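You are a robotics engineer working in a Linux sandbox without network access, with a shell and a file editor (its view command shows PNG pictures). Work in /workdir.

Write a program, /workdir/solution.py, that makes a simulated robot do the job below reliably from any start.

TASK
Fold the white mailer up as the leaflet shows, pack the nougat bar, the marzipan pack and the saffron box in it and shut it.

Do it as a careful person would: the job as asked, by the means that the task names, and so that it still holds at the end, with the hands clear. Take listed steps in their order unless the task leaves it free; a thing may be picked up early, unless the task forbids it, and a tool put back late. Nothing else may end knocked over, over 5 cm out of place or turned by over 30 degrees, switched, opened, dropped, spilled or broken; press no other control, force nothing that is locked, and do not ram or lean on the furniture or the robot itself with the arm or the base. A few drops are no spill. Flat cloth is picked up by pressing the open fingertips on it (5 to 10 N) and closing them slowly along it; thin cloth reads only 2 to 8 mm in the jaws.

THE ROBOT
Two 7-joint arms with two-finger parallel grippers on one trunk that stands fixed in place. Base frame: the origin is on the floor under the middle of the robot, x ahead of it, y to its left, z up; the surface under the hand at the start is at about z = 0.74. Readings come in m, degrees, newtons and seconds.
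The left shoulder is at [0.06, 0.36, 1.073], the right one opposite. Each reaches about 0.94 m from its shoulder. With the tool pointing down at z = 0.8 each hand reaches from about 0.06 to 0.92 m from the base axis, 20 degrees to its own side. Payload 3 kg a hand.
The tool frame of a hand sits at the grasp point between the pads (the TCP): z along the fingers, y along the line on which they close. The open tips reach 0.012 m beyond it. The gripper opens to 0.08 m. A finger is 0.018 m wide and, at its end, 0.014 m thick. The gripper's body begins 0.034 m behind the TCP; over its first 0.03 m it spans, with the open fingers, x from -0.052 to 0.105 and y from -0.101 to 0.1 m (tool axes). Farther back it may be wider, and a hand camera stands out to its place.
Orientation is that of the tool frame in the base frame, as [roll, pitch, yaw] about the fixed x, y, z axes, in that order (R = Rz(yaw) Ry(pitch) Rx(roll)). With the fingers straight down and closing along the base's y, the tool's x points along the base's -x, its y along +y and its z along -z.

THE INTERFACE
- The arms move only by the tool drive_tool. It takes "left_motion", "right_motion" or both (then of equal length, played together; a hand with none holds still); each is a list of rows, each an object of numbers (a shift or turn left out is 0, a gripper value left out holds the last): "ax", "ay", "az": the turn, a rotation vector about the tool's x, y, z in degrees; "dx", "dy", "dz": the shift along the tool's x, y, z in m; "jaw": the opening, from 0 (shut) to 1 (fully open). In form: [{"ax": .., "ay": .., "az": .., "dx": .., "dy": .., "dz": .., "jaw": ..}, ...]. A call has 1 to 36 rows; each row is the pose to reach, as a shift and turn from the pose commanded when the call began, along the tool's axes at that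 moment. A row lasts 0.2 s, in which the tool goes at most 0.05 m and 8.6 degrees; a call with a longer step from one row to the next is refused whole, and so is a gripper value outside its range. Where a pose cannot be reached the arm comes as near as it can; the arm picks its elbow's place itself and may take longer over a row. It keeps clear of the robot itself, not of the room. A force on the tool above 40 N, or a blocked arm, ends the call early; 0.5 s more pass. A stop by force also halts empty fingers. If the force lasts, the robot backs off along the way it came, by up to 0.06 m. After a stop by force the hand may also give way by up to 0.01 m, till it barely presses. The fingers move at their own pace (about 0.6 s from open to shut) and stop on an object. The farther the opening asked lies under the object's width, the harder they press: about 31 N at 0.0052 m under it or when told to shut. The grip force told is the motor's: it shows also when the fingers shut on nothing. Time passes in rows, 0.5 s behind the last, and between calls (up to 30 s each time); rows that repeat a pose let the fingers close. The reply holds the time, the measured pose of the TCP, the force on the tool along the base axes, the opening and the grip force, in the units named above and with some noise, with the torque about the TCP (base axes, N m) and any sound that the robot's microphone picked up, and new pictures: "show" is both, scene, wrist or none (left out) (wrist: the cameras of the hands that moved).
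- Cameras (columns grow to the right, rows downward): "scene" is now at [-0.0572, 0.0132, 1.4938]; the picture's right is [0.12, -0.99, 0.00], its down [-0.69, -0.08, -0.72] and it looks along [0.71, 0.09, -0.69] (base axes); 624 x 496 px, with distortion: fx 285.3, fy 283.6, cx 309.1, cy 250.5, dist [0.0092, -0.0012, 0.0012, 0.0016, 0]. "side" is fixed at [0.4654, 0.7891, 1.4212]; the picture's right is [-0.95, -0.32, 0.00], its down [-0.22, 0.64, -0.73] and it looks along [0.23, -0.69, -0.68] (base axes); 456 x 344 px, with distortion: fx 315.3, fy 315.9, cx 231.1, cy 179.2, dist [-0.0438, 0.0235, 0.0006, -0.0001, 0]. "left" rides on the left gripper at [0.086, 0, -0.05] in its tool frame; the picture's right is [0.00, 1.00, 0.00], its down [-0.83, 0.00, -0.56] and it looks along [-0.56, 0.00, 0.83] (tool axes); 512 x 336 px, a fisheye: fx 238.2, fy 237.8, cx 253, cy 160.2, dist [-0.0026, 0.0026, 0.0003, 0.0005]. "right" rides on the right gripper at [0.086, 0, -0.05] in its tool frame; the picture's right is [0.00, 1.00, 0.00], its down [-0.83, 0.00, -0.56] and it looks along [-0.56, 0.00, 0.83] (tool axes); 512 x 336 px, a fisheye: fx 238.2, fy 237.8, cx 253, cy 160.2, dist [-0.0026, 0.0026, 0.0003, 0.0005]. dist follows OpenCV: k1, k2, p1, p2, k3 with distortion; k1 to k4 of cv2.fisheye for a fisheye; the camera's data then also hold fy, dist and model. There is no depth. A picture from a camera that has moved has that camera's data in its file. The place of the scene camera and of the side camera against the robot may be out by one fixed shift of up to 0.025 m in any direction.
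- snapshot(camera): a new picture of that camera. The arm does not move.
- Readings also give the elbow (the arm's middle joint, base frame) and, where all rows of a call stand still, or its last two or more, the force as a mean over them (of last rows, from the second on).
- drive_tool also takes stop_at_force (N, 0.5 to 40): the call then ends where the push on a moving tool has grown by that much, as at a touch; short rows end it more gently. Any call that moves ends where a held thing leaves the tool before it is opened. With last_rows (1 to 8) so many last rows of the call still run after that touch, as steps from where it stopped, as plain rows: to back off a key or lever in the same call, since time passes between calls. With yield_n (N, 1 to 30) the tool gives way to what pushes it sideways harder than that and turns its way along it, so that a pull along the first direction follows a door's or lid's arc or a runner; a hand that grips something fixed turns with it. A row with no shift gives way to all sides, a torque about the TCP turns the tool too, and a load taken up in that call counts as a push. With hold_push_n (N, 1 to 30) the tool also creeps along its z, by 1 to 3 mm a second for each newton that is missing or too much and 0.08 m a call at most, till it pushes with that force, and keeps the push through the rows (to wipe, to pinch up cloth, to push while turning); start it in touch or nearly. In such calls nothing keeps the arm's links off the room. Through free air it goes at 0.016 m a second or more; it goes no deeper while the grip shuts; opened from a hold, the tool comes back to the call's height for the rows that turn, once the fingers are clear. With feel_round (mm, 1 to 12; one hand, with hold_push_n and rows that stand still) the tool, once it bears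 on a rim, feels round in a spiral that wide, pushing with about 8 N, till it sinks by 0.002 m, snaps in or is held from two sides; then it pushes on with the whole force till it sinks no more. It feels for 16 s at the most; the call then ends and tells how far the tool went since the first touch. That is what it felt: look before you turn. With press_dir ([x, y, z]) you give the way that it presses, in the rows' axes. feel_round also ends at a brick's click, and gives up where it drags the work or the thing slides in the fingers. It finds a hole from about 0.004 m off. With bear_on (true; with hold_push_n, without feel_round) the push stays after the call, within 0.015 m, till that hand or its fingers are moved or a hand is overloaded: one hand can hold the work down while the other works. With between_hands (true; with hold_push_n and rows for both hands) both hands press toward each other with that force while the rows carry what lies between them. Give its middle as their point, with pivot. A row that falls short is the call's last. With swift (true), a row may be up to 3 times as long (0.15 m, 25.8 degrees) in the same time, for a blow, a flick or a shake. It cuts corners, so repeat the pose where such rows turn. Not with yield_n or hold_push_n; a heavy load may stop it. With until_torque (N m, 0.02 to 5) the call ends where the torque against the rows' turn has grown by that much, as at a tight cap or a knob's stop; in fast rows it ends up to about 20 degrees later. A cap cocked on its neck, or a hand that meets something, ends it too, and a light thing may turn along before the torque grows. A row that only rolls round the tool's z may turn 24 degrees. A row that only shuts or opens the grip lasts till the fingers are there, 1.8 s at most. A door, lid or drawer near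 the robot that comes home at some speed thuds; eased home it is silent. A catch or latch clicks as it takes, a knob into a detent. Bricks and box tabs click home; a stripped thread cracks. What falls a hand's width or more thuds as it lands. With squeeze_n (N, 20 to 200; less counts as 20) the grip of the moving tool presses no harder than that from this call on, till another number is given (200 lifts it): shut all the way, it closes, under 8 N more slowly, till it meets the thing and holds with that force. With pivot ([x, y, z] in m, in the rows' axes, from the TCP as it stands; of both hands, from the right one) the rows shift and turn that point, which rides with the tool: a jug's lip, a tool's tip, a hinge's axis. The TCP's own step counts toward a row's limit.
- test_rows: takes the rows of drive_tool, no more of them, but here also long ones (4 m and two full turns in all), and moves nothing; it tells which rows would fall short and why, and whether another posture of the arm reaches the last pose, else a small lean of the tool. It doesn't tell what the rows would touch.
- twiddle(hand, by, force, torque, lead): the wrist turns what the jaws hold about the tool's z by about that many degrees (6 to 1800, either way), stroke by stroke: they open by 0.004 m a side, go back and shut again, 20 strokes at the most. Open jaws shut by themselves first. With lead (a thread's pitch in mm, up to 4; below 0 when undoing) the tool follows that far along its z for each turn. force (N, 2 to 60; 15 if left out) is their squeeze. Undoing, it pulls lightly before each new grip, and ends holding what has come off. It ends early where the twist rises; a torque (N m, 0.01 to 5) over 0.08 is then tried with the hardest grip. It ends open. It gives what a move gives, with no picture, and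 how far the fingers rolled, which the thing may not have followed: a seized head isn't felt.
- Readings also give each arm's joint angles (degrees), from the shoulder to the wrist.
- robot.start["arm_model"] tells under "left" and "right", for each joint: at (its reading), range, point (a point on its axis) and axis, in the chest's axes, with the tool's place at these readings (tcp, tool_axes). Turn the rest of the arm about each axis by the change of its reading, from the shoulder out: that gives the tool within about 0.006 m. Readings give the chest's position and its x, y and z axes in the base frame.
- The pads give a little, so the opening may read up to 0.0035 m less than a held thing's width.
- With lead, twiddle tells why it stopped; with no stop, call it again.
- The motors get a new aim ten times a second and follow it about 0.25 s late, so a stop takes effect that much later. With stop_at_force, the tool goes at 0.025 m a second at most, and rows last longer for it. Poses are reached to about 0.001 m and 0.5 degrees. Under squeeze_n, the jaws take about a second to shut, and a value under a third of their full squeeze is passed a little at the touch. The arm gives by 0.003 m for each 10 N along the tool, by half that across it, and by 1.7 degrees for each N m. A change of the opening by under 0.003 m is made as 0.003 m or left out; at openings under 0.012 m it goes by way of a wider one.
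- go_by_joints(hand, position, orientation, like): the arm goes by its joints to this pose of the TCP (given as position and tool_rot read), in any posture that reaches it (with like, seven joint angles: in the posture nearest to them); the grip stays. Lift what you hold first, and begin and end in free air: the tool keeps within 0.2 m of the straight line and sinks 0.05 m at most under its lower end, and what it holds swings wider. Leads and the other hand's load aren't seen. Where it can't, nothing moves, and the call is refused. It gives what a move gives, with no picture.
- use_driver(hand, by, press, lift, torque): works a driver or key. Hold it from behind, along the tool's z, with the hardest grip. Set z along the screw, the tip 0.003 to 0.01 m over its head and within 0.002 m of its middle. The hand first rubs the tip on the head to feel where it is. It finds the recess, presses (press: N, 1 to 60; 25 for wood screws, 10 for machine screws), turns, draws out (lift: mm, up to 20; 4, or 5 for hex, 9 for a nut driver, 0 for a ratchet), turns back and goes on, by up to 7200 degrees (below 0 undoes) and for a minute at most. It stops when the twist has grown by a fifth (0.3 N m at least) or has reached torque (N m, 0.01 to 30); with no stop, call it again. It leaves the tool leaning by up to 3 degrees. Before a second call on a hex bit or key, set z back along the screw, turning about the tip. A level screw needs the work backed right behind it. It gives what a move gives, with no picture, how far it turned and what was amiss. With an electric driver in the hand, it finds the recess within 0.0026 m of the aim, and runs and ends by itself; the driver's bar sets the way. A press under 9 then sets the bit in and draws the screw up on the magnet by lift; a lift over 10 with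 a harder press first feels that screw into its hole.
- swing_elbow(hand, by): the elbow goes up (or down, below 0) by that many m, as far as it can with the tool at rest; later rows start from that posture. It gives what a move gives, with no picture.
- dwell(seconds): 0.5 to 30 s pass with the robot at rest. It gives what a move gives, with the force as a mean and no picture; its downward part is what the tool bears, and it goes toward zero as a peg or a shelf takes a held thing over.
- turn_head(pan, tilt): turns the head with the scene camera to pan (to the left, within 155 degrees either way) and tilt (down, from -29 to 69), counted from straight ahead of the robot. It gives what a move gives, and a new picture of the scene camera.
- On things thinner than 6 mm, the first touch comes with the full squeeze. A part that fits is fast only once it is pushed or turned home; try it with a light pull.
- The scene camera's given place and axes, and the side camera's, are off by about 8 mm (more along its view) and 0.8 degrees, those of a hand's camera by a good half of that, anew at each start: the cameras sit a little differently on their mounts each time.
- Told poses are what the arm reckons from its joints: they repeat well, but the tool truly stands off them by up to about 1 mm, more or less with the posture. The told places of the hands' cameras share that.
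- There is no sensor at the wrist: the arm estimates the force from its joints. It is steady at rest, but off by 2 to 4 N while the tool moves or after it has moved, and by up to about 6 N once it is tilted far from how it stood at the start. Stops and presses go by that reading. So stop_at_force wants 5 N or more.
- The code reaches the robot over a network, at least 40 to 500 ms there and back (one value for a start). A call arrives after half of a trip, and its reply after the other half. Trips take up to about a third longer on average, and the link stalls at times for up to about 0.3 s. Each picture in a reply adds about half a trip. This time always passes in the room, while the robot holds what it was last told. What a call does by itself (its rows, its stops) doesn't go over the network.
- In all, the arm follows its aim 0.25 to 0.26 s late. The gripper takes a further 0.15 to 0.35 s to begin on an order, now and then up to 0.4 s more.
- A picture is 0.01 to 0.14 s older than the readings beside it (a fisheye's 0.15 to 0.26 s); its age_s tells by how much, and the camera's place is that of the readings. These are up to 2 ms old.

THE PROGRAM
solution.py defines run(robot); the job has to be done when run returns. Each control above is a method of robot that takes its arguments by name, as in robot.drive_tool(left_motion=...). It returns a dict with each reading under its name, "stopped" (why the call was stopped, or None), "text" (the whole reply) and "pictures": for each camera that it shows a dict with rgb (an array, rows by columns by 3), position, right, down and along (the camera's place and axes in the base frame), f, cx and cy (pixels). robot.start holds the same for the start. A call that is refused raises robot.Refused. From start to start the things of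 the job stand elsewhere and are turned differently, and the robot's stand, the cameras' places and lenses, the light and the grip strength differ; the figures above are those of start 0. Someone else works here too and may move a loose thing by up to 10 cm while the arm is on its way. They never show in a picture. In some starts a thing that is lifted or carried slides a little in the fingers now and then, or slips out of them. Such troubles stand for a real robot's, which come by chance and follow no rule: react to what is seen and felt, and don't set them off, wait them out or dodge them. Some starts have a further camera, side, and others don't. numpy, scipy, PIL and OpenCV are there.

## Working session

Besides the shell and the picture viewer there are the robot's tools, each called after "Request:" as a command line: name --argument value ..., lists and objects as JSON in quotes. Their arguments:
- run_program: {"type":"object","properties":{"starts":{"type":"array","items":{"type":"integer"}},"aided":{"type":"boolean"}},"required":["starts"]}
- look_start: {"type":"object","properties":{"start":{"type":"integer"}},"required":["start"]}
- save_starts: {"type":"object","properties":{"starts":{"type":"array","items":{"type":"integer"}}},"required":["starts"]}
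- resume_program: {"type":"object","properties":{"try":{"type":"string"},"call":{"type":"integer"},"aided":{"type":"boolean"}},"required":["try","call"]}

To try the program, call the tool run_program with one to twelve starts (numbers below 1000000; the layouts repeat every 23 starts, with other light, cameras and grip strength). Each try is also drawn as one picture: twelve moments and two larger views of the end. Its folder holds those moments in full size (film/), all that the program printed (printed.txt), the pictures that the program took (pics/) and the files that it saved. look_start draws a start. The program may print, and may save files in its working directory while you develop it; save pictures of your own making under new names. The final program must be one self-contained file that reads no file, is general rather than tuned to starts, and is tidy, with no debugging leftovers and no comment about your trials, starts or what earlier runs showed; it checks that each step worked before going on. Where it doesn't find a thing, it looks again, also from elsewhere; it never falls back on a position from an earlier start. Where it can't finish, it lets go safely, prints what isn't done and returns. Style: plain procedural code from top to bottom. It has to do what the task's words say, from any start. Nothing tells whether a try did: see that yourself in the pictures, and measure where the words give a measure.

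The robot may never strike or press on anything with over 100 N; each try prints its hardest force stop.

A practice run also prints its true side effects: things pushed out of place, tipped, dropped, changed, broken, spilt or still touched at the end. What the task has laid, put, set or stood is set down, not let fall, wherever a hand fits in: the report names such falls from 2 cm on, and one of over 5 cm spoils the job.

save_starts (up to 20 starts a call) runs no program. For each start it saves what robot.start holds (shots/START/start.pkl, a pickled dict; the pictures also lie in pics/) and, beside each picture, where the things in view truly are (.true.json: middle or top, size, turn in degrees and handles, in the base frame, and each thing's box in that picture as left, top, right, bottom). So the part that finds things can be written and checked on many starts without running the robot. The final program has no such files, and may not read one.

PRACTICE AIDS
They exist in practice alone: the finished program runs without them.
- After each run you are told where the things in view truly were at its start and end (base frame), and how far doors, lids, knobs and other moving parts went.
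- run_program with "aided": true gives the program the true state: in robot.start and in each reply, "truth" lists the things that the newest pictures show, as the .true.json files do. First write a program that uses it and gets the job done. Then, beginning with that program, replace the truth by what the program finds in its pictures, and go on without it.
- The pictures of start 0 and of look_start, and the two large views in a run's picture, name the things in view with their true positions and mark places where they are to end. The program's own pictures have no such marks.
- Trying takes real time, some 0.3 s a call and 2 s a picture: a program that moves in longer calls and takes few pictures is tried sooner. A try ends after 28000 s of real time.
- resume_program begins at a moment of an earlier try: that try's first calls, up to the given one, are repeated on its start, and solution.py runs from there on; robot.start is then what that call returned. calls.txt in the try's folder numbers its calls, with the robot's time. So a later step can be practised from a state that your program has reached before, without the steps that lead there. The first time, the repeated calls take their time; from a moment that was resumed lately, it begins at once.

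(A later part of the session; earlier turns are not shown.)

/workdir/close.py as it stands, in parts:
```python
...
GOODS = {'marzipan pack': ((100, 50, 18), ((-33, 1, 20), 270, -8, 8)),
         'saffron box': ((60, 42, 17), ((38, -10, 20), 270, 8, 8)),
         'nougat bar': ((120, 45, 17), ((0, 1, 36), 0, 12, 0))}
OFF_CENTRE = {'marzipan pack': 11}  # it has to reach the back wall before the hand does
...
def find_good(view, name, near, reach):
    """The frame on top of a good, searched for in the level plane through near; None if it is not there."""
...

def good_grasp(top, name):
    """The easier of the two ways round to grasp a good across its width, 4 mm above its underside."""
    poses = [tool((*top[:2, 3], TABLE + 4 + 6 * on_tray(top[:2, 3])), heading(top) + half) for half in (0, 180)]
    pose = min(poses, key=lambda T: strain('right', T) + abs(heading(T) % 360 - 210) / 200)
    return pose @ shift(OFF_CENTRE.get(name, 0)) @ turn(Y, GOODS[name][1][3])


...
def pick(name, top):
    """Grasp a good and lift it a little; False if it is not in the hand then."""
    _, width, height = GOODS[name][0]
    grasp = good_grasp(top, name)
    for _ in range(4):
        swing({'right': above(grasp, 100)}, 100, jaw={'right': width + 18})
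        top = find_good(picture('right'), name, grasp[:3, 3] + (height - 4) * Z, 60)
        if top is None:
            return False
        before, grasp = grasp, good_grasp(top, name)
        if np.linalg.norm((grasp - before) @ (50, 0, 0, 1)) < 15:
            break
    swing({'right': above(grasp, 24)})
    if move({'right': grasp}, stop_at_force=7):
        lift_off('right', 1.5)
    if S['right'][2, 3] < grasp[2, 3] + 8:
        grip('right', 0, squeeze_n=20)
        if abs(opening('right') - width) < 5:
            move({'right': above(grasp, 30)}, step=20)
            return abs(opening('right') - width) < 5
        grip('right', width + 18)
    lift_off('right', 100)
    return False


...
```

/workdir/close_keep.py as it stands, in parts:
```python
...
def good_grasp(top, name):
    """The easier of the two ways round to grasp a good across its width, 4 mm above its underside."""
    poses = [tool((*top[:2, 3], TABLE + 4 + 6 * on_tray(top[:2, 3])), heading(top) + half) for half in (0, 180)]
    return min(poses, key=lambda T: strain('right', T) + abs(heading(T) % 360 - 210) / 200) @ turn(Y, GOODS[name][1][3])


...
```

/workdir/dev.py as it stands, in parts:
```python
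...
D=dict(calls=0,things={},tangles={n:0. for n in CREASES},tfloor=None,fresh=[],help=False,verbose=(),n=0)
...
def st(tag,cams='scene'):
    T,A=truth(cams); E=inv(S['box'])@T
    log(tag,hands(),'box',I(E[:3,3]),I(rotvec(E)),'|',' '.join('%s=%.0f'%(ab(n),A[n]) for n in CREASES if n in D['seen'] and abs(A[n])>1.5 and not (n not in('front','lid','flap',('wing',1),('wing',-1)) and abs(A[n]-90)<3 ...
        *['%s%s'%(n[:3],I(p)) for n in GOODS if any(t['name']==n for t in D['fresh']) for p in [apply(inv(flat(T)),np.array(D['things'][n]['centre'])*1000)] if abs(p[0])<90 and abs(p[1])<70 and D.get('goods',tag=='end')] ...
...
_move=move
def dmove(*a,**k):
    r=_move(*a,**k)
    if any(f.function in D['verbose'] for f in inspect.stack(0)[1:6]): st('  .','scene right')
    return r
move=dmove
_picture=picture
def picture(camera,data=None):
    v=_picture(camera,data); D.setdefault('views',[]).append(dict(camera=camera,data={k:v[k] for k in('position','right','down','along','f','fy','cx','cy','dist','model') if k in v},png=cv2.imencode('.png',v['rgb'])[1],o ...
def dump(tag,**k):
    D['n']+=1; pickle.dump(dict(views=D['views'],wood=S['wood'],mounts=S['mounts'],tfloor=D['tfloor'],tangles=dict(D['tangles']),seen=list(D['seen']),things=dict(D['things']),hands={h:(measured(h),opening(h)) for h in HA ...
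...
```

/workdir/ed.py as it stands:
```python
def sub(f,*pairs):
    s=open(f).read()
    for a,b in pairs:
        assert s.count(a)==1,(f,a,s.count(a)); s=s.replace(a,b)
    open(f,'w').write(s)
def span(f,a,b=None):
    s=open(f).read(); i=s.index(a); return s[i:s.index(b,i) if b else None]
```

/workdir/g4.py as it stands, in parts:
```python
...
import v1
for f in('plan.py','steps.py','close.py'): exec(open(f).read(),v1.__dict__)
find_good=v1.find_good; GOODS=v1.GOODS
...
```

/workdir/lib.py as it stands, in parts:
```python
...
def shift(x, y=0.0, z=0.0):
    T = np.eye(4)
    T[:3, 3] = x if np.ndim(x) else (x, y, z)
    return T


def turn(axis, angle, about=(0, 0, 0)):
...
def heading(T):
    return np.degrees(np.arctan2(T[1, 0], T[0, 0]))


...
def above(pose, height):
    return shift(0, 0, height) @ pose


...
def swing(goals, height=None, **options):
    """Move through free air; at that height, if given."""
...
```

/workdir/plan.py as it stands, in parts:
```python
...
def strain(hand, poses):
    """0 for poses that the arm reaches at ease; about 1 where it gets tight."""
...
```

```bash
cd /workdir && cat steps.py
```

```text
# ---------------------------------------------------------------- surveying

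def survey():
    """Find the flat blank from three sides with each hand, which also calibrates their cameras, and map the table."""
    for aside in (0, 90, -90):
        S.update(mounts={}, angles=dict(FLAT), to_bare=np.ones(GRID.shape[:2]))
        views = []
        for x, y, camera, lean in ((500, 0, 180, 0), (600, 40, 100, 15), (650, -20, 15, 0)):
            swing({'left': tool((x, aside + 360 + y, TABLE + 290), camera, lean, camera),
                   'right': tool((x, aside - 100 - y, TABLE + 290), -camera, lean, -camera)}, jaw={'left': 0, 'right': 0})
            views += [picture('left'), picture('right')]
        if find_flat_blank(views) > 1.1 and fit_mailer(views, calibrate=True) > 0.8:
            S['box'], S['angles'] = level(S['box'][:2, 3], heading(S['box'])), dict(FLAT)
            map_table(views + [picture(hand, S['robot'].start['pictures'][hand]) for hand in HANDS.values()])
            return
    raise Trouble('the flat mailer was not found')


def locate(*hands, ranges=None):
    """Look at the box from where the hands are; failing that, with the first of them from above."""
    if look(*hands, ranges=ranges):
        return
    hand = hands[0]
    start = S[hand]
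    for u, v in ((0, 0), (60, -60), (-60, -60)):
        swing({hand: tool(apply(S['box'], (u, v, 260)) + 70 * start[:3, 0] * (1, 1, 0), heading(start))}, 260)
        if look(hand, ranges=ranges):
            return swing({hand: start}, 260)
    raise Trouble('the mailer is not where it should be')


def take_hold(hand, hold):
    """Grasp a wall; hold is the hand's pose while the box stands level."""
    for _ in range(3):
        rocked = crease('floor', S['angles']['floor']) @ hold
        swing({hand: S['box'] @ rocked @ shift(0, 0, -60)}, 125, jaw={hand: 34})
        if not work({hand: rocked}, stop_at_force=12):
            grip(hand, 0, squeeze_n=200)
            if 1.2 < opening(hand) < 12:
                return
        let_go(hand, 100)
        locate(hand, ranges={'floor': (0, 27)})
    raise Trouble('a wall could not be grasped')


def slide(hand, goal):
    """Slide the box by the wall that the hand holds, round what stands in the way."""
    S['place'] = goal
    for _ in range(5):
        hold, start = local(hand), S['box']
        if apart(start, goal) < 25:
            return
        angle = (heading(goal) - heading(start) + 120) % 360 - 120
        count = int(max(abs(angle) / 15, np.linalg.norm(goal[:2, 3] - start[:2, 3]) / 60)) + 1
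        way = []
        for t in np.arange(1, count) / count:
            yaw = heading(start) + t * angle
            way.append(best_place((*(start[:2, 3] * (1 - t) + goal[:2, 3] * t), yaw), [yaw], [{hand: [hold]}],
                                  shape(S['angles']), [(0, 0)], reach=96))
        move({hand: [above(place, 2) @ hold for place in [start] + way + [goal]] + [goal @ hold]}, step=25, twist=6, watch=True)
        reached = S[hand] @ inv(hold)
        S['box'] = level(reached[:2, 3], heading(reached))
        if opening(hand) < 1.2:
            let_go(hand, 100)
            locate(hand, ranges={'floor': (0, 27), 'front': (40, 92)})
            take_hold(hand, crease('front', S['angles']['front'] - 90) @ hold)
            work({hand: hold}, step=5)
            S['angles'].update(floor=0, front=89)
    raise Trouble('the mailer could not be moved')


# ---------------------------------------------------------------- the front wall

def pinch(u, skew=0, camera=0, v=-98.5):
    """A hand that pinches the front wall from its free edge, in flat coordinates."""
    return shift(u, v, CARD / 2) @ turn(Z, skew) @ tool((0, 0, 0), camera, 90, -90)


def front_hold(grasp, angle=90, roll=0, lift=0):
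    """The hand on the raised front wall; the box may be rolled onto a side crease."""
    return shift(0, 0, lift) @ turn(Y, roll, (np.sign(roll) * 98.2, 0, 0)) @ crease('front', angle) @ grasp


def front_grasp():
    """Where the right hand has the upright front wall now."""
    return inv(front_hold(np.eye(4))) @ local('right')


def at_edge(side, u, v, z, lean=2.9, width=60, depth=0):
    """The pad of the outer finger is at the blank's front edge."""
    return tool((u, v, z), 90 - 90 * side, lean, -90, (0, side * width / 2, -depth))


def on_lid(u, lean, toward, v=170):
    """Shut fingers on the lid. A hand that leans far has its camera on top."""
    return tool((u, v, 3), toward + 180 * (lean > 20), lean, toward)


def plan_scoop():
    """How far to push the blank back first, which hand takes its edge and where, and how the other holds the lid."""
    pushes = np.arange(0, 121, 30)
    places = np.array([S['box'] @ shift(0, push) for push in pushes])
    to_push = (pushes > 0) * (1 + trouble_at(places, [], shape({}), [(0, 0)])) + pushes / 100
    options = []
    for side, u, lean, toward in product(HANDS, (-70, -40, 40, 70), (18, 35), (0, 25, 50, 90)):
        holder = on_lid(np.clip(u, -40, 40), lean, 90 + side * toward)
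        holding = {HANDS[-side]: [holder]}
        scooping = {HANDS[side]: [at_edge(side, u, -150, 0), at_edge(side, u, -135, 9.5, 30, 80), at_edge(side, u, -78, 104),
                                  at_edge(side, u, -51, 138, 38, 0, 20), front_hold(pinch(u, 0, 90 - 90 * side), 55)]}
        gaps = arm_gaps(places, holding | scooping)
        costs = (trouble_at(places, [holding, scooping], np.zeros((1, 3)), [(u, -135), (u, 170)])
                 + lack(gaps, 190, 50) + lack(gaps, 110, 4) + to_push)
        options.append((costs.min() + (side < 0) + (abs(u) + lean) / 300, pushes[costs.argmin()], side, u, holder))
    return min(options, key=lambda option: option[0])[1:]


def push_blank(side, distance):
    """Push the flat blank toward its lid, with the finger's pad beside the notch."""
    hand = HANDS[side]
    work({hand: [at_edge(side, 17, -131, 60), at_edge(side, 17, -131, 8)]})
    work({hand: at_edge(side, 17, -131, 1.3)}, step=4)
    work({hand: at_edge(side, 17, distance - 123.5, 1.3)}, step=6)
    work({hand: at_edge(side, 17, distance - 130, 1.3)}, step=4)
    work({hand: at_edge(side, 17, distance - 133, 120)})
    S['box'] = S['box'] @ shift(0, distance)


def scoop(side, u, holder):
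    """With the lid held down, lift the front edge by the pad, then go under it and pinch it."""
    def edge(*values):
        return at_edge(side, u, *values)

    def arc(angle, push=7.5):
        radius = 180 - push - 2 * (angle / 37) ** 2
        return edge(56.5 - radius * cos(angle), radius * sin(angle))

    hand, other = HANDS[side], HANDS[-side]
    if arm_gaps(S['box'][None], {hand: [arc(38)], other: [holder]})[0] < 230:
        elbow_out(other)
    work({hand: edge(-133, 10), other: above(holder, 37)})
    work({hand: [edge(-133, -0.3), edge(-121.5, -0.3)], other: above(holder, 9)}, step=3.5)
    bear_on(other, 16)
    work({hand: [edge(-121.5, -2.5), edge(-116, -2.5)]}, step=1.5)
    work({hand: [arc(angle) for angle in np.r_[np.arange(-0.3, 10, 0.7), np.arange(11, 39, 1.3)]]})
    work({hand: [arc(38, -12), edge(-150, 90)]})
    work({hand: edge(-135, 40, 30, 80)}, jaw={hand: 80})
    work({hand: edge(-135, 9.5, 30, 80)}, step=10)
    work({hand: edge(-106, 9.5, 30, 80)}, stop_at_force=6)
    work({hand: edge(-51, 138, 38, 0, 20)}, step=8)
    grip(hand, 0, squeeze_n=40)
    lift_off(other, 110)
    park(other)
    travel(other, S[other])
    return holds_card(hand)


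def take_blank():
    """Pick up the front wall, and by it bring the blank to where there is room."""
    for _ in range(6):
        push, side, u, holder = plan_scoop()
        hand, other, expected = HANDS[side], HANDS[-side], S['box']
        swing({other: expected @ above(holder, 170), hand: expected @ at_edge(side, u, -133, 130)}, jaw={other: 0, hand: 60})
        if not look(hand, other):
            survey()
        elif np.linalg.norm(S['box'][:2, 3] - expected[:2, 3]) > 15:
            continue
        elif push:
            push_blank(side, push)
        elif scoop(side, u, holder):
            grasp = pinch(u, 0, 90 - 90 * side)
            work({hand: front_hold(grasp, 55, lift=15)}, step=15)
            work({hand: [front_hold(grasp, angle, lift=-1) for angle in range(55, 91, 5)]}, step=5)
            S['angles'].update(floor=3, front=86, back=10)
            slide(hand, first_place())
            return let_go(hand, 90)
        else:
            lift_off(hand, 60)
    raise Trouble('the front wall could not be picked up')


def on_front(v, z):
    """The lower edge of the outer finger's pad."""
    return tool((40, v, z), 0, contact=(0, 17, 0))


def fold_front():
    """Press the front wall far over, so that it springs back to upright, and pinch it near its right end."""
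    S['angles'].update(floor=8, front=50, back=9)
    over_front = tool((60, -90, 130), 0)
    swing({'left': S['box'] @ above(LID_HOLD, 150), 'right': S['box'] @ over_front}, jaw={'left': 0, 'right': 46})
    locate('right', 'left', ranges={'front': (35, 70)})
    work({'left': above(LID_HOLD, 37)})
    work({'left': above(LID_HOLD, 9)}, step=10)
    bear_on('left', 24)
    way = [on_front(v, z) for v, z in ((-72, 60), (-39, 56), (-12, 55))]
    for height in (22, 19, 16, 14):
        edge = apply(panel_frames(np.eye(4), S['angles'])['front'], (0, -123.5, 0))[1]
        work({'right': [on_front(edge - 15, 100), on_front(edge - 15, 62)]}, step=15)
        work({'right': way}, jaw={'right': 34}, step=8)
        if work({'right': [on_front(-3, height)] * 3}, step=2, stop_at_force=35):
            bear_on('left', 24)
        deepest = measured('right')
        work({'right': way[::-1] + [on_front(-72, 95)]}, step=8)
        work({'right': over_front})
        S['angles'].update({'floor': 5, 'front': 86, 'back': 5, ('front ear', -1): -15, ('front ear', 1): -15})
        locate('right')
        _, v, z = apply(inv(S['box']) @ deepest, (0, 17, 0))
        if np.degrees(np.arctan2(z - CARD / 2, -56.5 - v)) > 151.3:
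            break
    else:
        raise Trouble('the front wall does not fold')
    S['angles'].update(floor=5, front=89)
    take_hold('right', front_hold(CORNER[1], 89))
    lift_off('left', 110)
    work({'right': front_hold(CORNER[1], lift=-1)}, step=5)
    S['angles'].update(floor=0, front=89, back=4)


LID_HOLD = on_lid(30, 18, 90, 195)
CORNER = {1: pinch(68, 15), -1: pinch(-62, -22, 180, -100)}


# ---------------------------------------------------------------- the back wall

def under_wing(out, z):
    return tool((-105 - 0.707 * out, 191.5 + 0.707 * out, z), -135, 30, 135, (0, 40, 0))


def left_wing_hold(pitch, back, lid):
    return (turn(X, pitch, (0, -56.5, 1.5)) @ crease('back', back) @ crease('lid', lid) @ shift(-105, 193, 1.5)
            @ tool((0, 0, 0), -135, 90, 135))


BACK_FOLD = [(22, 18, 3), (0, 60, -10), (0, 105, -55), (0, 135, -88), (0, 70, -43)]
OPEN_BACK = {'front': 90, 'back': 52, 'lid': -38}


def first_place():
    scenes = [{'right': [on_front(-3, 22)], 'left': [LID_HOLD]},
              {'right': [front_hold(CORNER[1])], 'left': [under_wing(55, 11)] + [left_wing_hold(*stage) for stage in BACK_FOLD]}]
    return best_place((570, 80, -20), range(-60, 41, 10), scenes, shape({'front': 90}), [(0, -40), (40, 0), (20, 170)])


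def fold_back():
    """Pinch the lid's left wing and fold the back wall over with it."""
    if apart(S['box'], S['place']) > 50:
        park('left')
        slide('right', S['place'])
    for _ in range(3):
        swing({'left': S['box'] @ under_wing(55, 110)}, jaw={'left': 80})
        look('left', 'right')
        grasp = front_grasp()
        work({'left': under_wing(55, 25), 'right': front_hold(grasp, 85, roll=10)})
        work({'left': [under_wing(55, 11), under_wing(22, 11)]}, step=6)
        work({'right': front_hold(grasp, 85)}, twist=4)
        work({'left': left_wing_hold(*BACK_FOLD[0])}, step=10, twist=4)
        grip('left', 0, squeeze_n=40)
        if holds_card('left'):
            work({'left': [left_wing_hold(*stage) for stage in route(BACK_FOLD, 5)]}, step=15, twist=5)
        folded = holds_card('left')
        let_go('left', 130)
        work({'right': front_hold(grasp)})
        if folded:
            return S['angles'].update(OPEN_BACK)
    raise Trouble('the back wall could not be folded by the wing')


# ---------------------------------------------------------------- the left side

def left_pad(out, v, z, camera, lean=0):
    """The inner face of the open outer finger; camera is 0 outward and 90 toward the front."""
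    return tool((-out, v, z), 180 + camera, lean, 180, (0, 40, 0))


def left_tips(out, v, z=34, lean=0, camera=0):
    return tool((-out, v, z), 180 + camera, lean, 90)


LEFT_BACK_EAR = [left_pad(*point) for point in (
    (175, 108, 29, 45, 18), (136, 104, 29, 45, 18), (134, 68, 30, 45, 15), (124, 42, 32, 55, 8), (108, 28, 32, 75, 3),
    (92, 26, 32, 90), (70, 33, 32, 90))]
LEFT_FRONT_EAR = [left_tips(*point) for point in (
    (128, -106, 34, 12), (135, -80, 34, 8), (133, -45, 34, 4), (112, -28), (88, -22), (68, -26))]


def second_place():
    scenes = [{'right': [front_hold(CORNER[1])], 'left': LEFT_BACK_EAR[::2] + LEFT_FRONT_EAR[::2]}]
    return best_place((620, 90, -75), range(-105, -44, 10), scenes, shape(OPEN_BACK), [(-110, -30), (-110, 30), (20, 0)])


def ears_in(hand, side):
    ears = [('front ear', side), ('back ear', side)]
    S['angles'].update(dict.fromkeys(ears, 80))
    locate(hand, ranges=dict.fromkeys(ears, (-24, 90)))
    return min(S['angles'][ear] for ear in ears) > 40


def fold_left_ears():
    slide('right', second_place())
    for _ in range(3):
        swing({'left': S['box'] @ left_pad(185, 108, 150, 45, 18)}, 150, jaw={'left': 80})
        look('left', 'right')
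        work({'left': left_pad(175, 108, 45, 45, 18)})
        work({'left': LEFT_BACK_EAR}, step=8, twist=6)
        work({'left': [left_pad(120, 20, 32, 90), left_pad(125, 10, 90, 90)]}, step=12)
        grip('left', 0)
        work({'left': [left_tips(135, -50, 100, 6, 50), left_tips(128, -106, 90, 12)]})
        work({'left': LEFT_FRONT_EAR}, step=8)
        work({'left': [left_tips(70, -18), left_tips(70, -15, 90)]}, step=10)
        work({'left': left_tips(130, 0, 170)})
        if ears_in('left', -1):
            return park('left')
    raise Trouble('the left ears do not stay in')


def prebend_left():
    """Roll the box onto its left wall, which then stays far enough up for a finger to go under it."""
    slide('right', third_place())
    look('left', 'right')
    work({'right': [front_hold(front_grasp(), roll=-angle) for angle in route([0, 60, 0], 5)]})
    S['angles']['outer', -1] = 20


FLAP_GRASP = shift(45, 268, 1.5) @ tool((0, 0, 0), 170, 90, 80)
FLAP_FOLD = [(89, -14, 3), (89, -50, 10), (89, -105, 58), (89, -112, 108), (89, -55, 55)]


def flap_hold(back, lid, flap=0, grasp=FLAP_GRASP):
    return crease('back', back) @ crease('lid', lid) @ crease('flap', flap) @ grasp


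def under_flap(out, below, angles):
    place = apply(panel_frames(np.eye(4), angles)['flap'], (45 + 0.17 * out, 268 + out, 0))
    return tool(place - below * Z, 170, 30, 80, (0, 40, 0))


def under_side(side, angle, lean=20, extra=0):
    return tool((side * (98.2 + 138 * cos(angle) + extra), -5, 1.5 + 138 * sin(angle)), 270, lean, 90 - 90 * side,
                (0, side * 14, -18))


def astride_side(side, z, lean=0, out=95):
    return tool((side * out, -5, z), 270, lean, 90 - 90 * side)


def third_place():
    scenes = [{'right': [front_hold(CORNER[1]), under_side(-1, 17, extra=25), under_side(-1, 55)],
               'left': [under_flap(65, 20, OPEN_BACK), flap_hold(72, -27)]},
              {'right': [astride_side(-1, 25)], 'left': [flap_hold(*stage) for stage in FLAP_FOLD]},
              {'right': [front_hold(CORNER[1], roll=-angle) for angle in (30, 60)]}]
    return best_place((565, 30, -15), range(-35, 46, 10), scenes, shape(OPEN_BACK), [(-118, 0), (60, 0)])


def take_flap():
    """Pinch the flap, so that the lid steers the back wall."""
    for _ in range(3):
        swing({'left': S['box'] @ under_flap(65, -90, OPEN_BACK)}, 220, jaw={'left': 80})
        look('left', 'right', ranges={'lid': (-55, -20)})
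        work({'left': [under_flap(65, 20, S['angles']), under_flap(3, 20, S['angles'])]}, step=15)
        work({'left': flap_hold(72, -27)}, step=10, twist=4)
        grip('left', 0, squeeze_n=200)
        if holds_card('left'):
            return S['angles'].update(back=72, lid=-27)
        let_go('left', 70)
    raise Trouble('the flap could not be grasped')


def raise_side(hand, side, start):
    work({hand: [under_side(side, angle) for angle in np.linspace(start, 55, 8)]
          + [under_side(side, angle, 15) for angle in np.linspace(60, 90, 6)]}, step=10)


def roll_in(hand, side):
    """Sweep the inner wall over the ears with the inner finger, and squeeze and press it until its tabs click."""
    def over(out, z, lean=15):
        return tool((side * out, -5, z), 270, lean, 90 - 90 * side, (0, side * 32, 0))

    S['clicks'] = 0
    work({hand: over(107, 118)}, jaw={hand: 50})
    work({hand: [over(95 + 50 * cos(angle), 71 + 50 * sin(angle)) for angle in range(105, 181, 15)]}, step=10)
    work({hand: [over(54, 50, 8), over(56, 29, 0)]}, step=8)
    work({hand: astride_side(side, 29, out=92)}, jaw={hand: 30}, step=2, squeeze_n=200)
    for depth in (15, 14, 12, 11, 11, 11):
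        work({hand: [astride_side(side, 29)] * 3}, jaw={hand: 8.5})
        if opening(hand) > 11:
            work({hand: [astride_side(side, 30, 7), astride_side(side, 29)]}, twist=2)
        if opening(hand) < 11:
            work({hand: astride_side(side, depth)}, step=1.5, stop_at_force=34)
            if S['clicks']:
                S['angles'].update({(name, side): 90 for name in ('front ear', 'back ear', 'outer', 'top', 'inner')})
                work({hand: astride_side(side, 28)}, jaw={hand: 25})
                work({hand: astride_side(side, 24)}, step=1.5)
                return grip(hand, 0)
        work({hand: astride_side(side, 29)}, jaw={hand: 24})
    raise Trouble('the tabs of the %s wall did not click in' % HANDS[side])


def leave_side(hand):
    """Let go of a side wall, pressing its tabs fully home on the way."""
    grip(hand, 24)
    bear_on(hand, 22)
    back_off(hand, 110)


def close_left_side():
    """The left hand holds the back wall upright by the flap while the right one rolls the side in."""
    prebend_left()
    take_flap()
    let_go('right', 50)
    swing({'right': S['box'] @ above(under_side(-1, 17, extra=25), 80)}, jaw={'right': 0})
    look('right', ranges={('outer', -1): (0, 35)})
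    overhangs = least('to_edge', S['box'][None], [(-195, -5, 0)])[0] < 0
    start = -4 if overhangs else 14
    grasp = inv(flap_hold(72, -27, 0, np.eye(4))) @ local('left')
    work({'right': [under_side(-1, start, extra=25), under_side(-1, start)]}, step=10)
    raise_side('right', -1, start)
    work({'left': [flap_hold(*stage, 0, grasp) for stage in legs((72, -27), (92, -12), 3)]}, step=10)
    roll_in('right', -1)
    S['box'] = S['box'] @ shift(0, -8)  # the hand at the flap pushes the box ahead a little
    S['angles'].update(front=90, back=90, lid=-13)
    look('right', 'left')
    fold_flap()


def fold_flap():
    grasp = inv(flap_hold(*FLAP_FOLD[0], np.eye(4))) @ local('left')
    work({'left': [flap_hold(*stage, grasp) for stage in route(FLAP_FOLD, 5)]}, step=15, twist=5)
    if not holds_card('left'):
        raise Trouble('the flap slipped from the fingers')
    let_go('left', 70)
    S['angles'].update(lid=-55, flap=52)
    look('left', ranges={'lid': (-80, -20)})
    park('left')


# ---------------------------------------------------------------- the right side

def right_tips(u, v, z=42, lean=10, forward=0):
    return shift(u, v, z) @ turn(X, forward) @ tool((0, 0, 0), 270, lean, 0)


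RIGHT_BACK_EAR = [right_tips(*point) for point in (
    (195, 76, 44, 20, 12), (137, 74, 44, 20, 12), (136, 45, 42, 15, 8), (124, 26, 42, 10, 3), (102, 16), (80, 18), (68, 32), (68, 43))]
RIGHT_FRONT_EAR = [right_tips(*point) for point in (
    (135, -95), (140, -60), (134, -40), (122, -25), (102, -16), (80, -18), (68, -32), (68, -43))]


def fourth_place():
    scenes = [{'right': [astride_side(-1, 24), front_hold(CORNER[-1], roll=-10)]},
              {'right': [front_hold(CORNER[-1])],
               'left': RIGHT_BACK_EAR[::3] + RIGHT_FRONT_EAR[::3] + [under_side(1, 21, extra=25), under_side(1, 55), astride_side(1, 24)]}]
    return best_place((580, 150, 100), range(70, 141, 10), scenes, shape(S['angles']), [(-98, 0), (95, 0)])


def fold_right_ears():
    slide('right', fourth_place())
    leave_side('right')
    locate('right', ranges={'lid': (-80, -20)})
    take_hold('right', front_hold(CORNER[-1], 88))
    slide('right', S['place'])
    travel('left', S['box'] @ right_tips(200, 0, 200, 20))
    grip('left', 0)
    look('left')
    for _ in range(3):
        work({'left': [right_tips(200, 76, 130, 20, 12), RIGHT_BACK_EAR[0]]})
        work({'left': RIGHT_BACK_EAR}, step=8)
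        work({'left': [right_tips(68, 15), right_tips(68, 0, 85), right_tips(135, -95, 85)]}, step=15)
        work({'left': RIGHT_FRONT_EAR}, step=8)
        work({'left': [right_tips(68, -15), right_tips(68, -10, 100), right_tips(170, -10, 150)]}, step=15)
        if ears_in('left', 1):
            return
    raise Trouble('the right ears do not stay in')


def close_right_side():
    grasp = front_grasp()
    work({'left': above(under_side(1, 21, extra=25), 80)})
    work({'right': front_hold(grasp, roll=-10)}, twist=3)
    work({'left': [under_side(1, 21, extra=25), under_side(1, 21)]}, step=10)
    work({'right': front_hold(grasp)}, twist=3)
    raise_side('left', 1, 21)
    roll_in('left', 1)
    let_go('right', 60)
    move({'right': shift(0, -150, 60) @ S['right']})
    park('right')
```

```bash
cd /workdir && python3 - <<'E'
from ed import sub
sub('close.py',
('''def good_grasp(top, name):
    """The easier of the two ways round to grasp a good across its width, 4 mm above its underside."""''','''def astride_good(top):
    """The easier of the two ways round to grasp a good across its width, 4 mm above its underside."""'''),
('''    pose = min(poses, key=lambda T: strain('right', T) + abs(heading(T) % 360 - 210) / 200)
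    return pose @ shift(OFF_CENTRE.get(name, 0)) @ turn(Y, GOODS[name][1][3])
''','''    return min(poses, key=lambda T: strain('right', T) + abs(heading(T) % 360 - 210) / 200)
'''),
('''    _, width, height = GOODS[name][0]
    grasp = good_grasp(top, name)
    for _ in range(4):
        swing({'right': above(grasp, 100)}, 100, jaw={'right': width + 18})
        top = find_good(picture('right'), name, grasp[:3, 3] + (height - 4) * Z, 60)
        if top is None:
            return False
        before, grasp = grasp, good_grasp(top, name)
        if np.linalg.norm((grasp - before) @ (50, 0, 0, 1)) < 15:
            break
''','''    (length, width, height), (*_, pitch) = GOODS[name]
    middle = astride_good(top)
    for _ in range(4):
        swing({'right': above(middle @ shift(35 - length / 2), 100)}, 100, jaw={'right': width + 18})
        top = find_good(picture('right'), name, middle[:3, 3] + (height - 4) * Z, 60)
        if top is None:
            return False
        before, middle = middle, astride_good(top)
        if np.linalg.norm((middle - before) @ (50, 0, 0, 1)) < 15:
            break
    grasp = middle @ shift(OFF_CENTRE.get(name, 0)) @ turn(Y, pitch)
'''))
E
ls runs | tail -8; d=$(ls -d runs/102*5* | head -1); echo $d; grep -n -E "tuck_wings|leave_wing|shut_lid|crush" $d/moves.txt | cut -c1-230 | sed -E 's/\[ *-?[0-9]+( +-?[0-9]+){6}\]//g' | head -60; grep -E "tuck_wings|shut_lid|fold_wings|crush" $d/log.txt
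```

```text
101_start0
101_start17
101_start3
101_start4
102_start13
102_start5
102_start7
102_start9
runs/102_start5
220:378 crush_flap/play l[-162   -9  208] F[ 3  0 -2] w40 r[146  15 237] F[ 0  1 -2] w64   
221:379 crush_flap/play l[-162   -9  208] F[1 0 0] w40 r[ -1  76 240] F[-3  1  0] w64   
222:380 crush_flap/play l[-162   -9  208] F[1 0 0] w40 r[ -1  69 160] F[-1 -1  3] w64   
223:381 crush_flap/play l[-162   -9  208] F[ 1 -1  0] w40 r[ -1  48 146] F[-1 -2  2] w44   
224:382 crush_flap/play l[-162   -9  208] F[ 1 -1  1] w40 r[ -1  52 145] F[-2 -1  1] w33   
225:383 crush_flap/play l[-162   -9  208] F[ 1 -1  1] w40 r[  0  58 146] F[-2 -1  2] w24   stopped in row 2 (right hand): the held thing left the tool; the commanded
226:384 crush_flap/play l[-162   -9  208] F[ 1 -1  1] w40 r[ -1  59 146] F[-2 -2  1] w24   
227:385 crush_flap/play l[-162   -9  208] F[1 0 0] w40 r[  1  43 145] F[1 0 2] w56   
228:386 crush_flap/play l[-162   -9  207] F[2 0 0] w40 r[  0  43 224] F[-1  1 -1] w56   
229:387 crush_flap/play l[-163   -9  207] F[ 1 -1  0] w40 r[145  15 176] F[-1  0 -2] w56   
230:388 swing/tuck_wings l[-174   56  140] F[ 2 -1  1] w40 r[174  55 140] F[-1  1 -3] w40   
231:392 tuck_wings/shut_lid l[-139   75  140] F[ 1 -1 -2] w40 r[139  77 141] F[-2  1 -3] w40   
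232:393 tuck_wings/shut_lid l[-95  74 141] F[-4 -2 -1] w40 r[ 95  75 142] F[ 4 -1 -4] w40   
233:394 tuck_wings/shut_lid l[-84  76 140] F[ 0 -1  0] w40 r[ 84  77 140] F[-1  0 -2] w40   
234:395 tuck_wings/shut_lid l[-87  28 132] F[1 0 1] w40 r[ 87  31 133] F[ 0  1 -3] w40   stopped in row 16 (right hand): the force on the tool changed by as m
235:396 leave_wing/shut_lid l[-87  29 132] F[ 1 -1  0] w40 r[152  31 177] F[-1  0 -3] w40   
236:397 leave_wing/shut_lid l[-153   29  177] F[ 3 -2 -1] w40 r[152  31 177] F[-1  0 -4] w40   
237:398 swing/shut_lid l[-153   29  177] F[ 2 -1  0] w40 r[ 90 -10 215] F[-1  0  0] w40   
239:402 swing/tuck_wings l[-174   54  141] F[ 2 -2  0] w40 r[173  55 139] F[-2  2 -4] w40   
240:406 tuck_wings/shut_lid l[-139   55  140] F[0 0 0] w40 r[139  55 140] F[-1  1 -4] w40   
241:407 tuck_wings/shut_lid l[-94  54 140] F[-2 -1  1] w40 r[ 95  54 141] F[ 1  0 -4] w40   
242:408 tuck_wings/shut_lid l[-84  56 140] F[ 0 -2  0] w40 r[ 86  57 140] F[ 1  2 -4] w40   
243:409 tuck_wings/shut_lid l[-88  25 128] F[ 2 -1  0] w40 r[ 88  26 128] F[ 0 -1 -3] w40   stopped in row 13 (left hand): the force on the tool changed by as
244:410 leave_wing/shut_lid l[-88  26 128] F[ 2 -1 -1] w40 r[154  27 174] F[ 0  1 -2] w40   
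245:411 leave_wing/shut_lid l[-154   26  173] F[2 0 0] w40 r[154  27 174] F[ 0  0 -2] w40   
246:412 swing/shut_lid l[-154   26  174] F[ 2 -1  1] w40 r[ 90 -10 215] F[-1  3 -1] w40   
248:416 swing/tuck_wings l[-174   55  140] F[1 0 1] w40 r[174  54 140] F[-1  0 -3] w40   
249:420 tuck_wings/shut_lid l[-140   56  140] F[ 0 -1  0] w40 r[139  56 140] F[ 0  1 -3] w40   
250:421 tuck_wings/shut_lid l[-95  54 141] F[-3  0  0] w40 r[ 94  55 141] F[ 3  1 -3] w40   
251:422 tuck_wings/shut_lid l[-85  56 140] F[ 0 -3  0] w40 r[ 84  57 140] F[ 1  0 -3] w40   
252:423 tuck_wings/shut_lid l[-87  25 127] F[2 0 0] w40 r[ 87  27 128] F[ 1  0 -3] w40   stopped in row 13 (right hand): the force on the tool changed by as m
253:424 leave_wing/shut_lid l[-87  24 127] F[2 0 0] w40 r[153  27 173] F[ 0  1 -2] w40   
254:425 leave_wing/shut_lid l[-153   26  172] F[ 5 -2 -1] w40 r[153  27 173] F[ 0  0 -4] w40   
255:426 swing/shut_lid l[-153   26  172] F[ 2 -1  1] w40 r[ 90 -10 215] F[-1 -1 -1] w40   
257:430 swing/tuck_wings l[-174   55  139] F[ 3 -1  2] w40 r[175  55 141] F[-1  1 -4] w40   
258:434 tuck_wings/shut_lid l[-139   55  140] F[ 0 -2 -1] w40 r[139  56 139] F[-1  1 -3] w40   
259:435 tuck_wings/shut_lid l[-94  53 140] F[-3 -2  1] w40 r[ 94  53 140] F[ 3  1 -4] w40   
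260:436 tuck_wings/shut_lid l[-85  56 140] F[-1 -1  0] w40 r[ 84  56 140] F[ 1  0 -3] w40   
261:437 tuck_wings/shut_lid l[-84   7  96] F[0 1 3] w40 r[84  7 95] F[2 1 0] w40   
262:438 tuck_wings/shut_lid l[-89   6  95] F[2 0 1] w40 r[89  6 95] F[-1  0 -2] w40   
263:439 leave_wing/shut_lid l[-89   6  95] F[2 0 1] w40 r[155   8 140] F[ 0  1 -2] w40   
265:443 tuck_flap/shut_lid l[-88  12  95] F[ 1 -1  0] w40 r[ 12 -25 120] F[-1  0  2] w41   
266:444 leave_wing/tuck_flap l[-155   12  140] F[ 4  0 -1] w40 r[ 12 -25 120] F[0 0 2] w41   
267:445 tuck_flap/shut_lid l[-154   12  140] F[ 3 -1 -1] w40 r[ 11 -24  87] F[-1  1  2] w42   
268:446 tuck_flap/shut_lid l[-154   12  140] F[ 3  0 -1] w40 r[ 11 -37  96] F[-1  2  2] w60   
269:447 tuck_flap/shut_lid l[-154   12  140] F[ 3  0 -1] w40 r[ 12 -42  77] F[-2  0  3] w60   
270:448 lift_off/shut_lid l[-154   12  140] F[ 2 -1  0] w40 r[ 12 -42 116] F[-2  1 -3] w60   
272:450 press_lid/shut_lid l[-154   12  140] F[ 2 -1  0] w40 r[  0 -35  67] F[1 0 4] w0   
273:451 swing/shut_lid l[-154   12  140] F[ 2 -1  0] w40 r[ 91 -10 215] F[-2  1  0] w0   
377 fold_wings ok 91/110 was [2 1] 1 err [-1.5 -0.7] 0.8    
391 tuck_wings ok 76/103 was [-3 -7] 0 err [-0.6 -0.8] -0.0    
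401 shut_lid ok 100/118 was [ 0 34] -1 err [-0.8  1.5] -0.9   FW=90 L=8 lW=51(-3) rT=95(-5) rI=85(+5) 
405 tuck_wings ok 79/89 was [-1  1] -1 err [-0.6  0.3] -0.4   lT=95(-5) lI=85(+5) lW=51(-3) rT=95(-5) rI=85(+5) 
415 shut_lid ok 100/117 was [-2 32] 1 err [-0.8  1.5] -0.7   FW=90 L=8 lW=51(-3) rT=95(-5) rI=85(+5) 
419 tuck_wings ok 70/82 was [-1  1] -1 err [-0.6  0.2] -0.3   lT=94(-4) lI=86(+4) lW=51(-3) rT=95(-5) rI=85(+5) 
429 shut_lid ok 99/117 was [ 2 36] -3 err [-0.7  2.6] -0.8   FW=90 L=8 lW=51(-3) rT=95(-5) rI=85(+5) 
433 tuck_wings ok 64/80 was [-1  3] -1 err [-0.4  0.6] -0.6   lT=95(-5) lI=85(+5) lW=51(-3) rT=95(-5) rI=85(+5) 
454 shut_lid ok 96/98 was [-1 -1] 0 err [-1.1  0.8] -0.2   FW=89 L=91(-3) lT=94(-4) rT=94(-4) rI=86(+4) 
```

```bash
cd /workdir && python3 - <<'E'
from ed import sub
sub('dev.py',
('''def dmove(*a,**k):
    r=_move(*a,**k)
''','''def dmove(*a,**k):
    if D.get('split') and any(f.function in D['verbose'] for f in inspect.stack(0)[1:6]):
        P={h:p if isinstance(p,list) else [p] for h,p in a[0].items()}
        for i in range(max(map(len,P.values()))):
            r=_move({h:p[min(i,len(p)-1)] for h,p in P.items()},*a[1:],**k); st('  .','scene right left')
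            if r: break
        return r
    r=_move(*a,**k)
'''))
E
./mk "verbose=('tuck_wings',),split=True" 102_start5 shut_lid
```

```text
102_start5 call 387
```

Request:
resume_program --try "102_start5" --call 387 --aided true

```text
start 5: the program ran to its end; ended at 700 s after 96 calls; force stops 2, the hardest at 51 N; side effects: parcel flap is still touched; parcel left dust is still touched; picture: runs/103_start5/film.png
truly, at the start (base frame, m): white mailer middle [0.532, 0.056, 0.741], turned -58.0 degrees; nougat bar middle [0.739, -0.361, 0.754], turned -122.0 degrees; white mailer inside top [0.535, 0.058, 0.743], turned -58.0 degrees; marzipan pack middle [0.666, -0.316, 0.755], turned -122.0 degrees; saffron box middle [0.594, -0.271, 0.754], turned -122.0 degrees; white mailer back wall middle [0.608, 0.104, 0.741], turned to -0.0 degrees (shut 90.0, open 0.0); white mailer lid middle [0.683, 0.151, 0.741], turned to -0.0 degrees (shut 90.0, open 0.0); white mailer left back ear middle [0.543, 0.205, 0.741], turned to 0.0 degrees (shut 90.0, open 0.0); white mailer left lid wing middle [0.623, 0.246, 0.741], turned to 0.0 degrees (shut 90.0, open 0.0); white mailer left outer wall middle [0.461, 0.167, 0.741], turned to -0.0 degrees (shut 90.0, open 0.0); white mailer right back ear middle [0.671, 0.002, 0.741], turned to 0.0 degrees (shut 90.0, open 0.0); white mailer right lid wing middle [0.742, 0.057, 0.741], turned to 0.0 degrees (shut 90.0, open 0.0); white mailer tuck flap middle [0.754, 0.196, 0.741], turned to -0.0 degrees (shut 90.0, open 0.0); white mailer left wall top middle [0.442, 0.199, 0.741], turned to 0.0 degrees (shut 90.0, open 0.0); white mailer right outer wall middle [0.602, -0.056, 0.741],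 turned to -0.0 degrees (shut 90.0, open 0.0); white mailer front wall middle [0.456, 0.008, 0.741], turned to 0.0 degrees (shut 90.0, open 0.0)
truly, at the end (base frame, m): white mailer middle [0.525, 0.108, 0.745], turned -97.0 degrees; nougat bar middle [0.536, 0.106, 0.773], turned -95.0 degrees; white mailer inside top [0.529, 0.108, 0.746], turned -97.0 degrees; marzipan pack middle [0.534, 0.139, 0.754], turned 173.0 degrees; saffron box middle [0.522, 0.071, 0.756], turned 175.0 degrees; white mailer left lid wing middle [0.565, 0.204, 0.861], turned to 68.8 degrees (shut 90.0, open 0.0); white mailer right lid wing middle [0.545, 0.006, 0.868], turned to 49.5 degrees (shut 90.0, open 0.0); white mailer left back ear middle [0.568, 0.2, 0.774], turned to 89.5 degrees (shut 90.0, open 0.0); white mailer left wall top middle [0.537, 0.205, 0.808], turned to 93.3 degrees (shut 90.0, open 0.0); white mailer lid middle [0.576, 0.106, 0.867], turned to 5.9 degrees (shut 90.0, open 0.0); white mailer tuck flap middle [0.541, 0.113, 0.922], turned to 82.4 degrees (shut 90.0, open 0.0); white mailer left inner wall middle [0.537, 0.2, 0.775], turned to 86.0 degrees (shut 90.0, open 0.0); white mailer left outer wall middle [0.538, 0.207, 0.775], turned to 89.6 degrees (shut 90.0, open 0.0); white mailer back wall middle [0.582, 0.102, 0.779], turned to 90.2 degrees (shut 90.0, open 0.0); white mailer right wall top middle [0.514, 0.016, 0.815], turned to 93.9 degrees (shut 90.0, open 0.0); white mailer left front ear middle [0.506, 0.207, 0.774], turned to 89.5 degrees (shut 90.0, open 0.0)
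truly, parts that move: white mailer back wall turns from 90 (shut) to 0 (open) degrees: -0 at the start, -0 to 91 on the way, 90.2 at the end; white mailer lid turns from 90 (shut) to 0 (open) degrees: -0 at the start, -87.8 to 22.4 on the way, 5.9 at the end; white mailer left back ear turns from 90 (shut) to 0 (open) degrees: 0 at the start, 0 to 121 on the way, 89.5 at the end; white mailer left lid wing turns from 90 (shut) to 0 (open) degrees: 0 at the start, -1.5 to 85.2 on the way, 68.8 at the end; white mailer left outer wall turns from 90 (shut) to 0 (open) degrees: -0 at the start, -0 to 90.4 on the way, 89.6 at the end; white mailer right back ear turns from 90 (shut) to 0 (open) degrees: 0 at the start, 0 to 172 on the way, 89.5 at the end; white mailer right lid wing turns from 90 (shut) to 0 (open) degrees: 0 at the start, -1.1 to 85.4 on the way, 49.5 at the end; white mailer tuck flap turns from 90 (shut) to 0 (open) degrees: -0 at the start, -0.3 to 148.5 on the way, 82.4 at the end
```

```bash
cd /workdir && cut -c1-200 runs/103_start5/log.txt | head -70; grep -n "stopped" runs/103_start5/moves.txt | sed -E 's/\[ *-?[0-9]+( +-?[0-9]+){6}\]//g' | cut -c1-260
```

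```text
391   . l[-162   -8  208] F[2 0 0] w40 r[146  16 200] F[-2  1 -1] w40 box [ 5 11  0] [ 0  0 -2] | L=3 TF=81 lW=51 rW=44
395   . l[-166   13  205] F[ 2 -3  0] w40 r[155  29 200] F[-1  0 -2] w40 box [ 5 11  0] [ 0  0 -2] | L=3 TF=81 lW=51 rW=44
399   . l[-171   34  203] F[ 3 -2  0] w40 r[165  43 200] F[-2  0 -2] w40 box [ 5 11  0] [ 0  0 -2] | L=3 TF=81 lW=51 rW=44
403   . l[-174   56  199] F[ 2 -2  0] w40 r[174  56 201] F[-1  0 -3] w40 box [ 5 11  0] [ 0  0 -2] | L=3 TF=81 lW=51 rW=44
407   . l[-175   56  140] F[ 1  0 -1] w40 r[174  57 140] F[ 0  0 -1] w40 box [ 5 11  0] [ 0  0 -2] | lW=51 rW=44
410 tuck_wings ok 78/114 was [ -5 -11] 2 err [-0.4 -0.7] 0.1   lW=51(-3) rW=44(+4) 
414   . l[-174   75  141] F[ 1 -3 -1] w40 r[175  75 141] F[-1  0 -4] w40 box [0 1 0] [0 0 0] | lW=51 rW=44
418   . l[-139   75  141] F[ 0 -1  1] w40 r[140  76 141] F[-1  0 -3] w40 box [0 1 0] [0 0 0] | L=3 lW=51 rW=44
422   . l[-114   76  141] F[ 1 -2 -1] w40 r[115  76 141] F[-2  2 -4] w40 box [0 1 0] [0 0 0] | L=3 TF=81 lW=51 rW=44
426   . l[-94  74 141] F[-4 -2  0] w40 r[ 95  74 142] F[ 3  0 -4] w40 box [0 1 0] [0 0 0] | L=4 TF=81 lW=85 rW=85
430   . l[-89  74 141] F[-2 -2  2] w40 r[ 90  74 142] F[ 2 -1 -2] w40 box [0 1 0] [0 0 0] | L=4 TF=81 lW=72 rW=73
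434   . l[-84  75 140] F[ 1 -2  0] w40 r[ 85  76 141] F[ 0  1 -2] w40 box [0 2 0] [0 0 0] | L=5 TF=81 lW=52 rW=50
438   . l[-85  38 136] F[1 3 2] w40 r[ 86  39 137] F[ 0  3 -1] w40 box [  0 -12   0] [0 0 0] | L=22 TF=81 lT=95 lI=85 lW=52 rT=95 rW=53
442   . l[-85  33 134] F[-1  2  6] w40 r[ 86  33 134] F[2 2 2] w40 box [  1 -18   0] [0 0 0] | L=22 TF=81 lT=95 lI=85 lW=52 rT=95 rW=53
446   . l[-86  28 132] F[-2  3  7] w40 r[ 87  28 132] F[3 3 3] w40 box [  0 -23   0] [0 0 0] | L=22 lT=95 lI=85 lW=52 rT=95 rI=85 rW=52
450   . l[-87  24 128] F[-3  3 10] w39 r[ 87  25 128] F[4 5 8] w39 box [  0 -27   0] [0 0 0] | L=22 lT=95 lI=85 lW=52 rT=95 rI=85 rW=52
454   . l[-87  20 125] F[-4  4 13] w39 r[ 88  20 124] F[4 5 7] w39 box [  1 -34   0] [0 0 0] | L=22 lT=95 lI=85 lW=53 rT=95 rI=85 rW=53
458   . l[-87  15 118] F[-2  2  9] w40 r[ 87  16 118] F[5 1 4] w40 box [  1 -43   0] [ 0  0 -1] | L=22 lT=95 lI=85 lW=55 rT=95 rI=85 rW=54
462   . l[-87  12 113] F[-2  1 10] w40 r[ 87  13 114] F[3 3 6] w40 box [  1 -48   0] [ 0  0 -2] | L=21 lT=95 lI=86 lW=58 rT=95 rI=85 rW=56
466   . l[-86  10 108] F[-2  2  8] w40 r[ 87  11 108] F[3 2 3] w40 box [  1 -52   0] [ 0  0 -3] | L=21 lT=95 lI=86 lW=60 rT=95 rI=85 rW=58
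470   . l[-86   8 102] F[-2  0  8] w40 r[ 87   9 104] F[7 1 7] w40 box [  0 -59   0] [ 0  0 -2] | L=21 lT=94 lI=86 lW=63 rT=94 rI=85 rW=62
474   . l[-84   6  96] F[-1  1  2] w40 r[86  6 97] F[1 2 1] w40 box [  0 -64   0] [ 0  0 -1] | L=20 lT=93 lI=86 lW=64 rT=94 rI=85 rW=63
478   . l[-89   5  95] F[2 0 0] w40 r[89  6 95] F[-1  0 -3] w40 box [  0 -64   0] [ 0  0 -1] | L=17 lT=93 lI=86 lW=53 rT=94 rI=85 rW=52
480 TROUBLE in shut_lid stopped in row 10 (right hand): the force on the tool passed its limit at 51 N (the readings are from after the stop); the commanded pose is now the measured one
483 end l[-108    9   97] F[-4  1  1] w40 r[ 55 -21 181] F[ 3 -1  0] w55 box [-26 -78   4] [ 0 -2 -4] | L=6 TF=82 lT=93 lI=86 lW=69 rT=94 rW=50 mar[-32   5  14] saf[37  1 16] nou[ 1 11 33]
24:480 swing/tuck_flap l[-108    9   97] F[-4  1  1] w40 r[ 55 -21 181] F[ 3 -1  0] w55   stopped in row 10 (right hand): the force on the tool passed its limit at 51 N (the readings are from after the stop); the commanded pose is now the measured one
```

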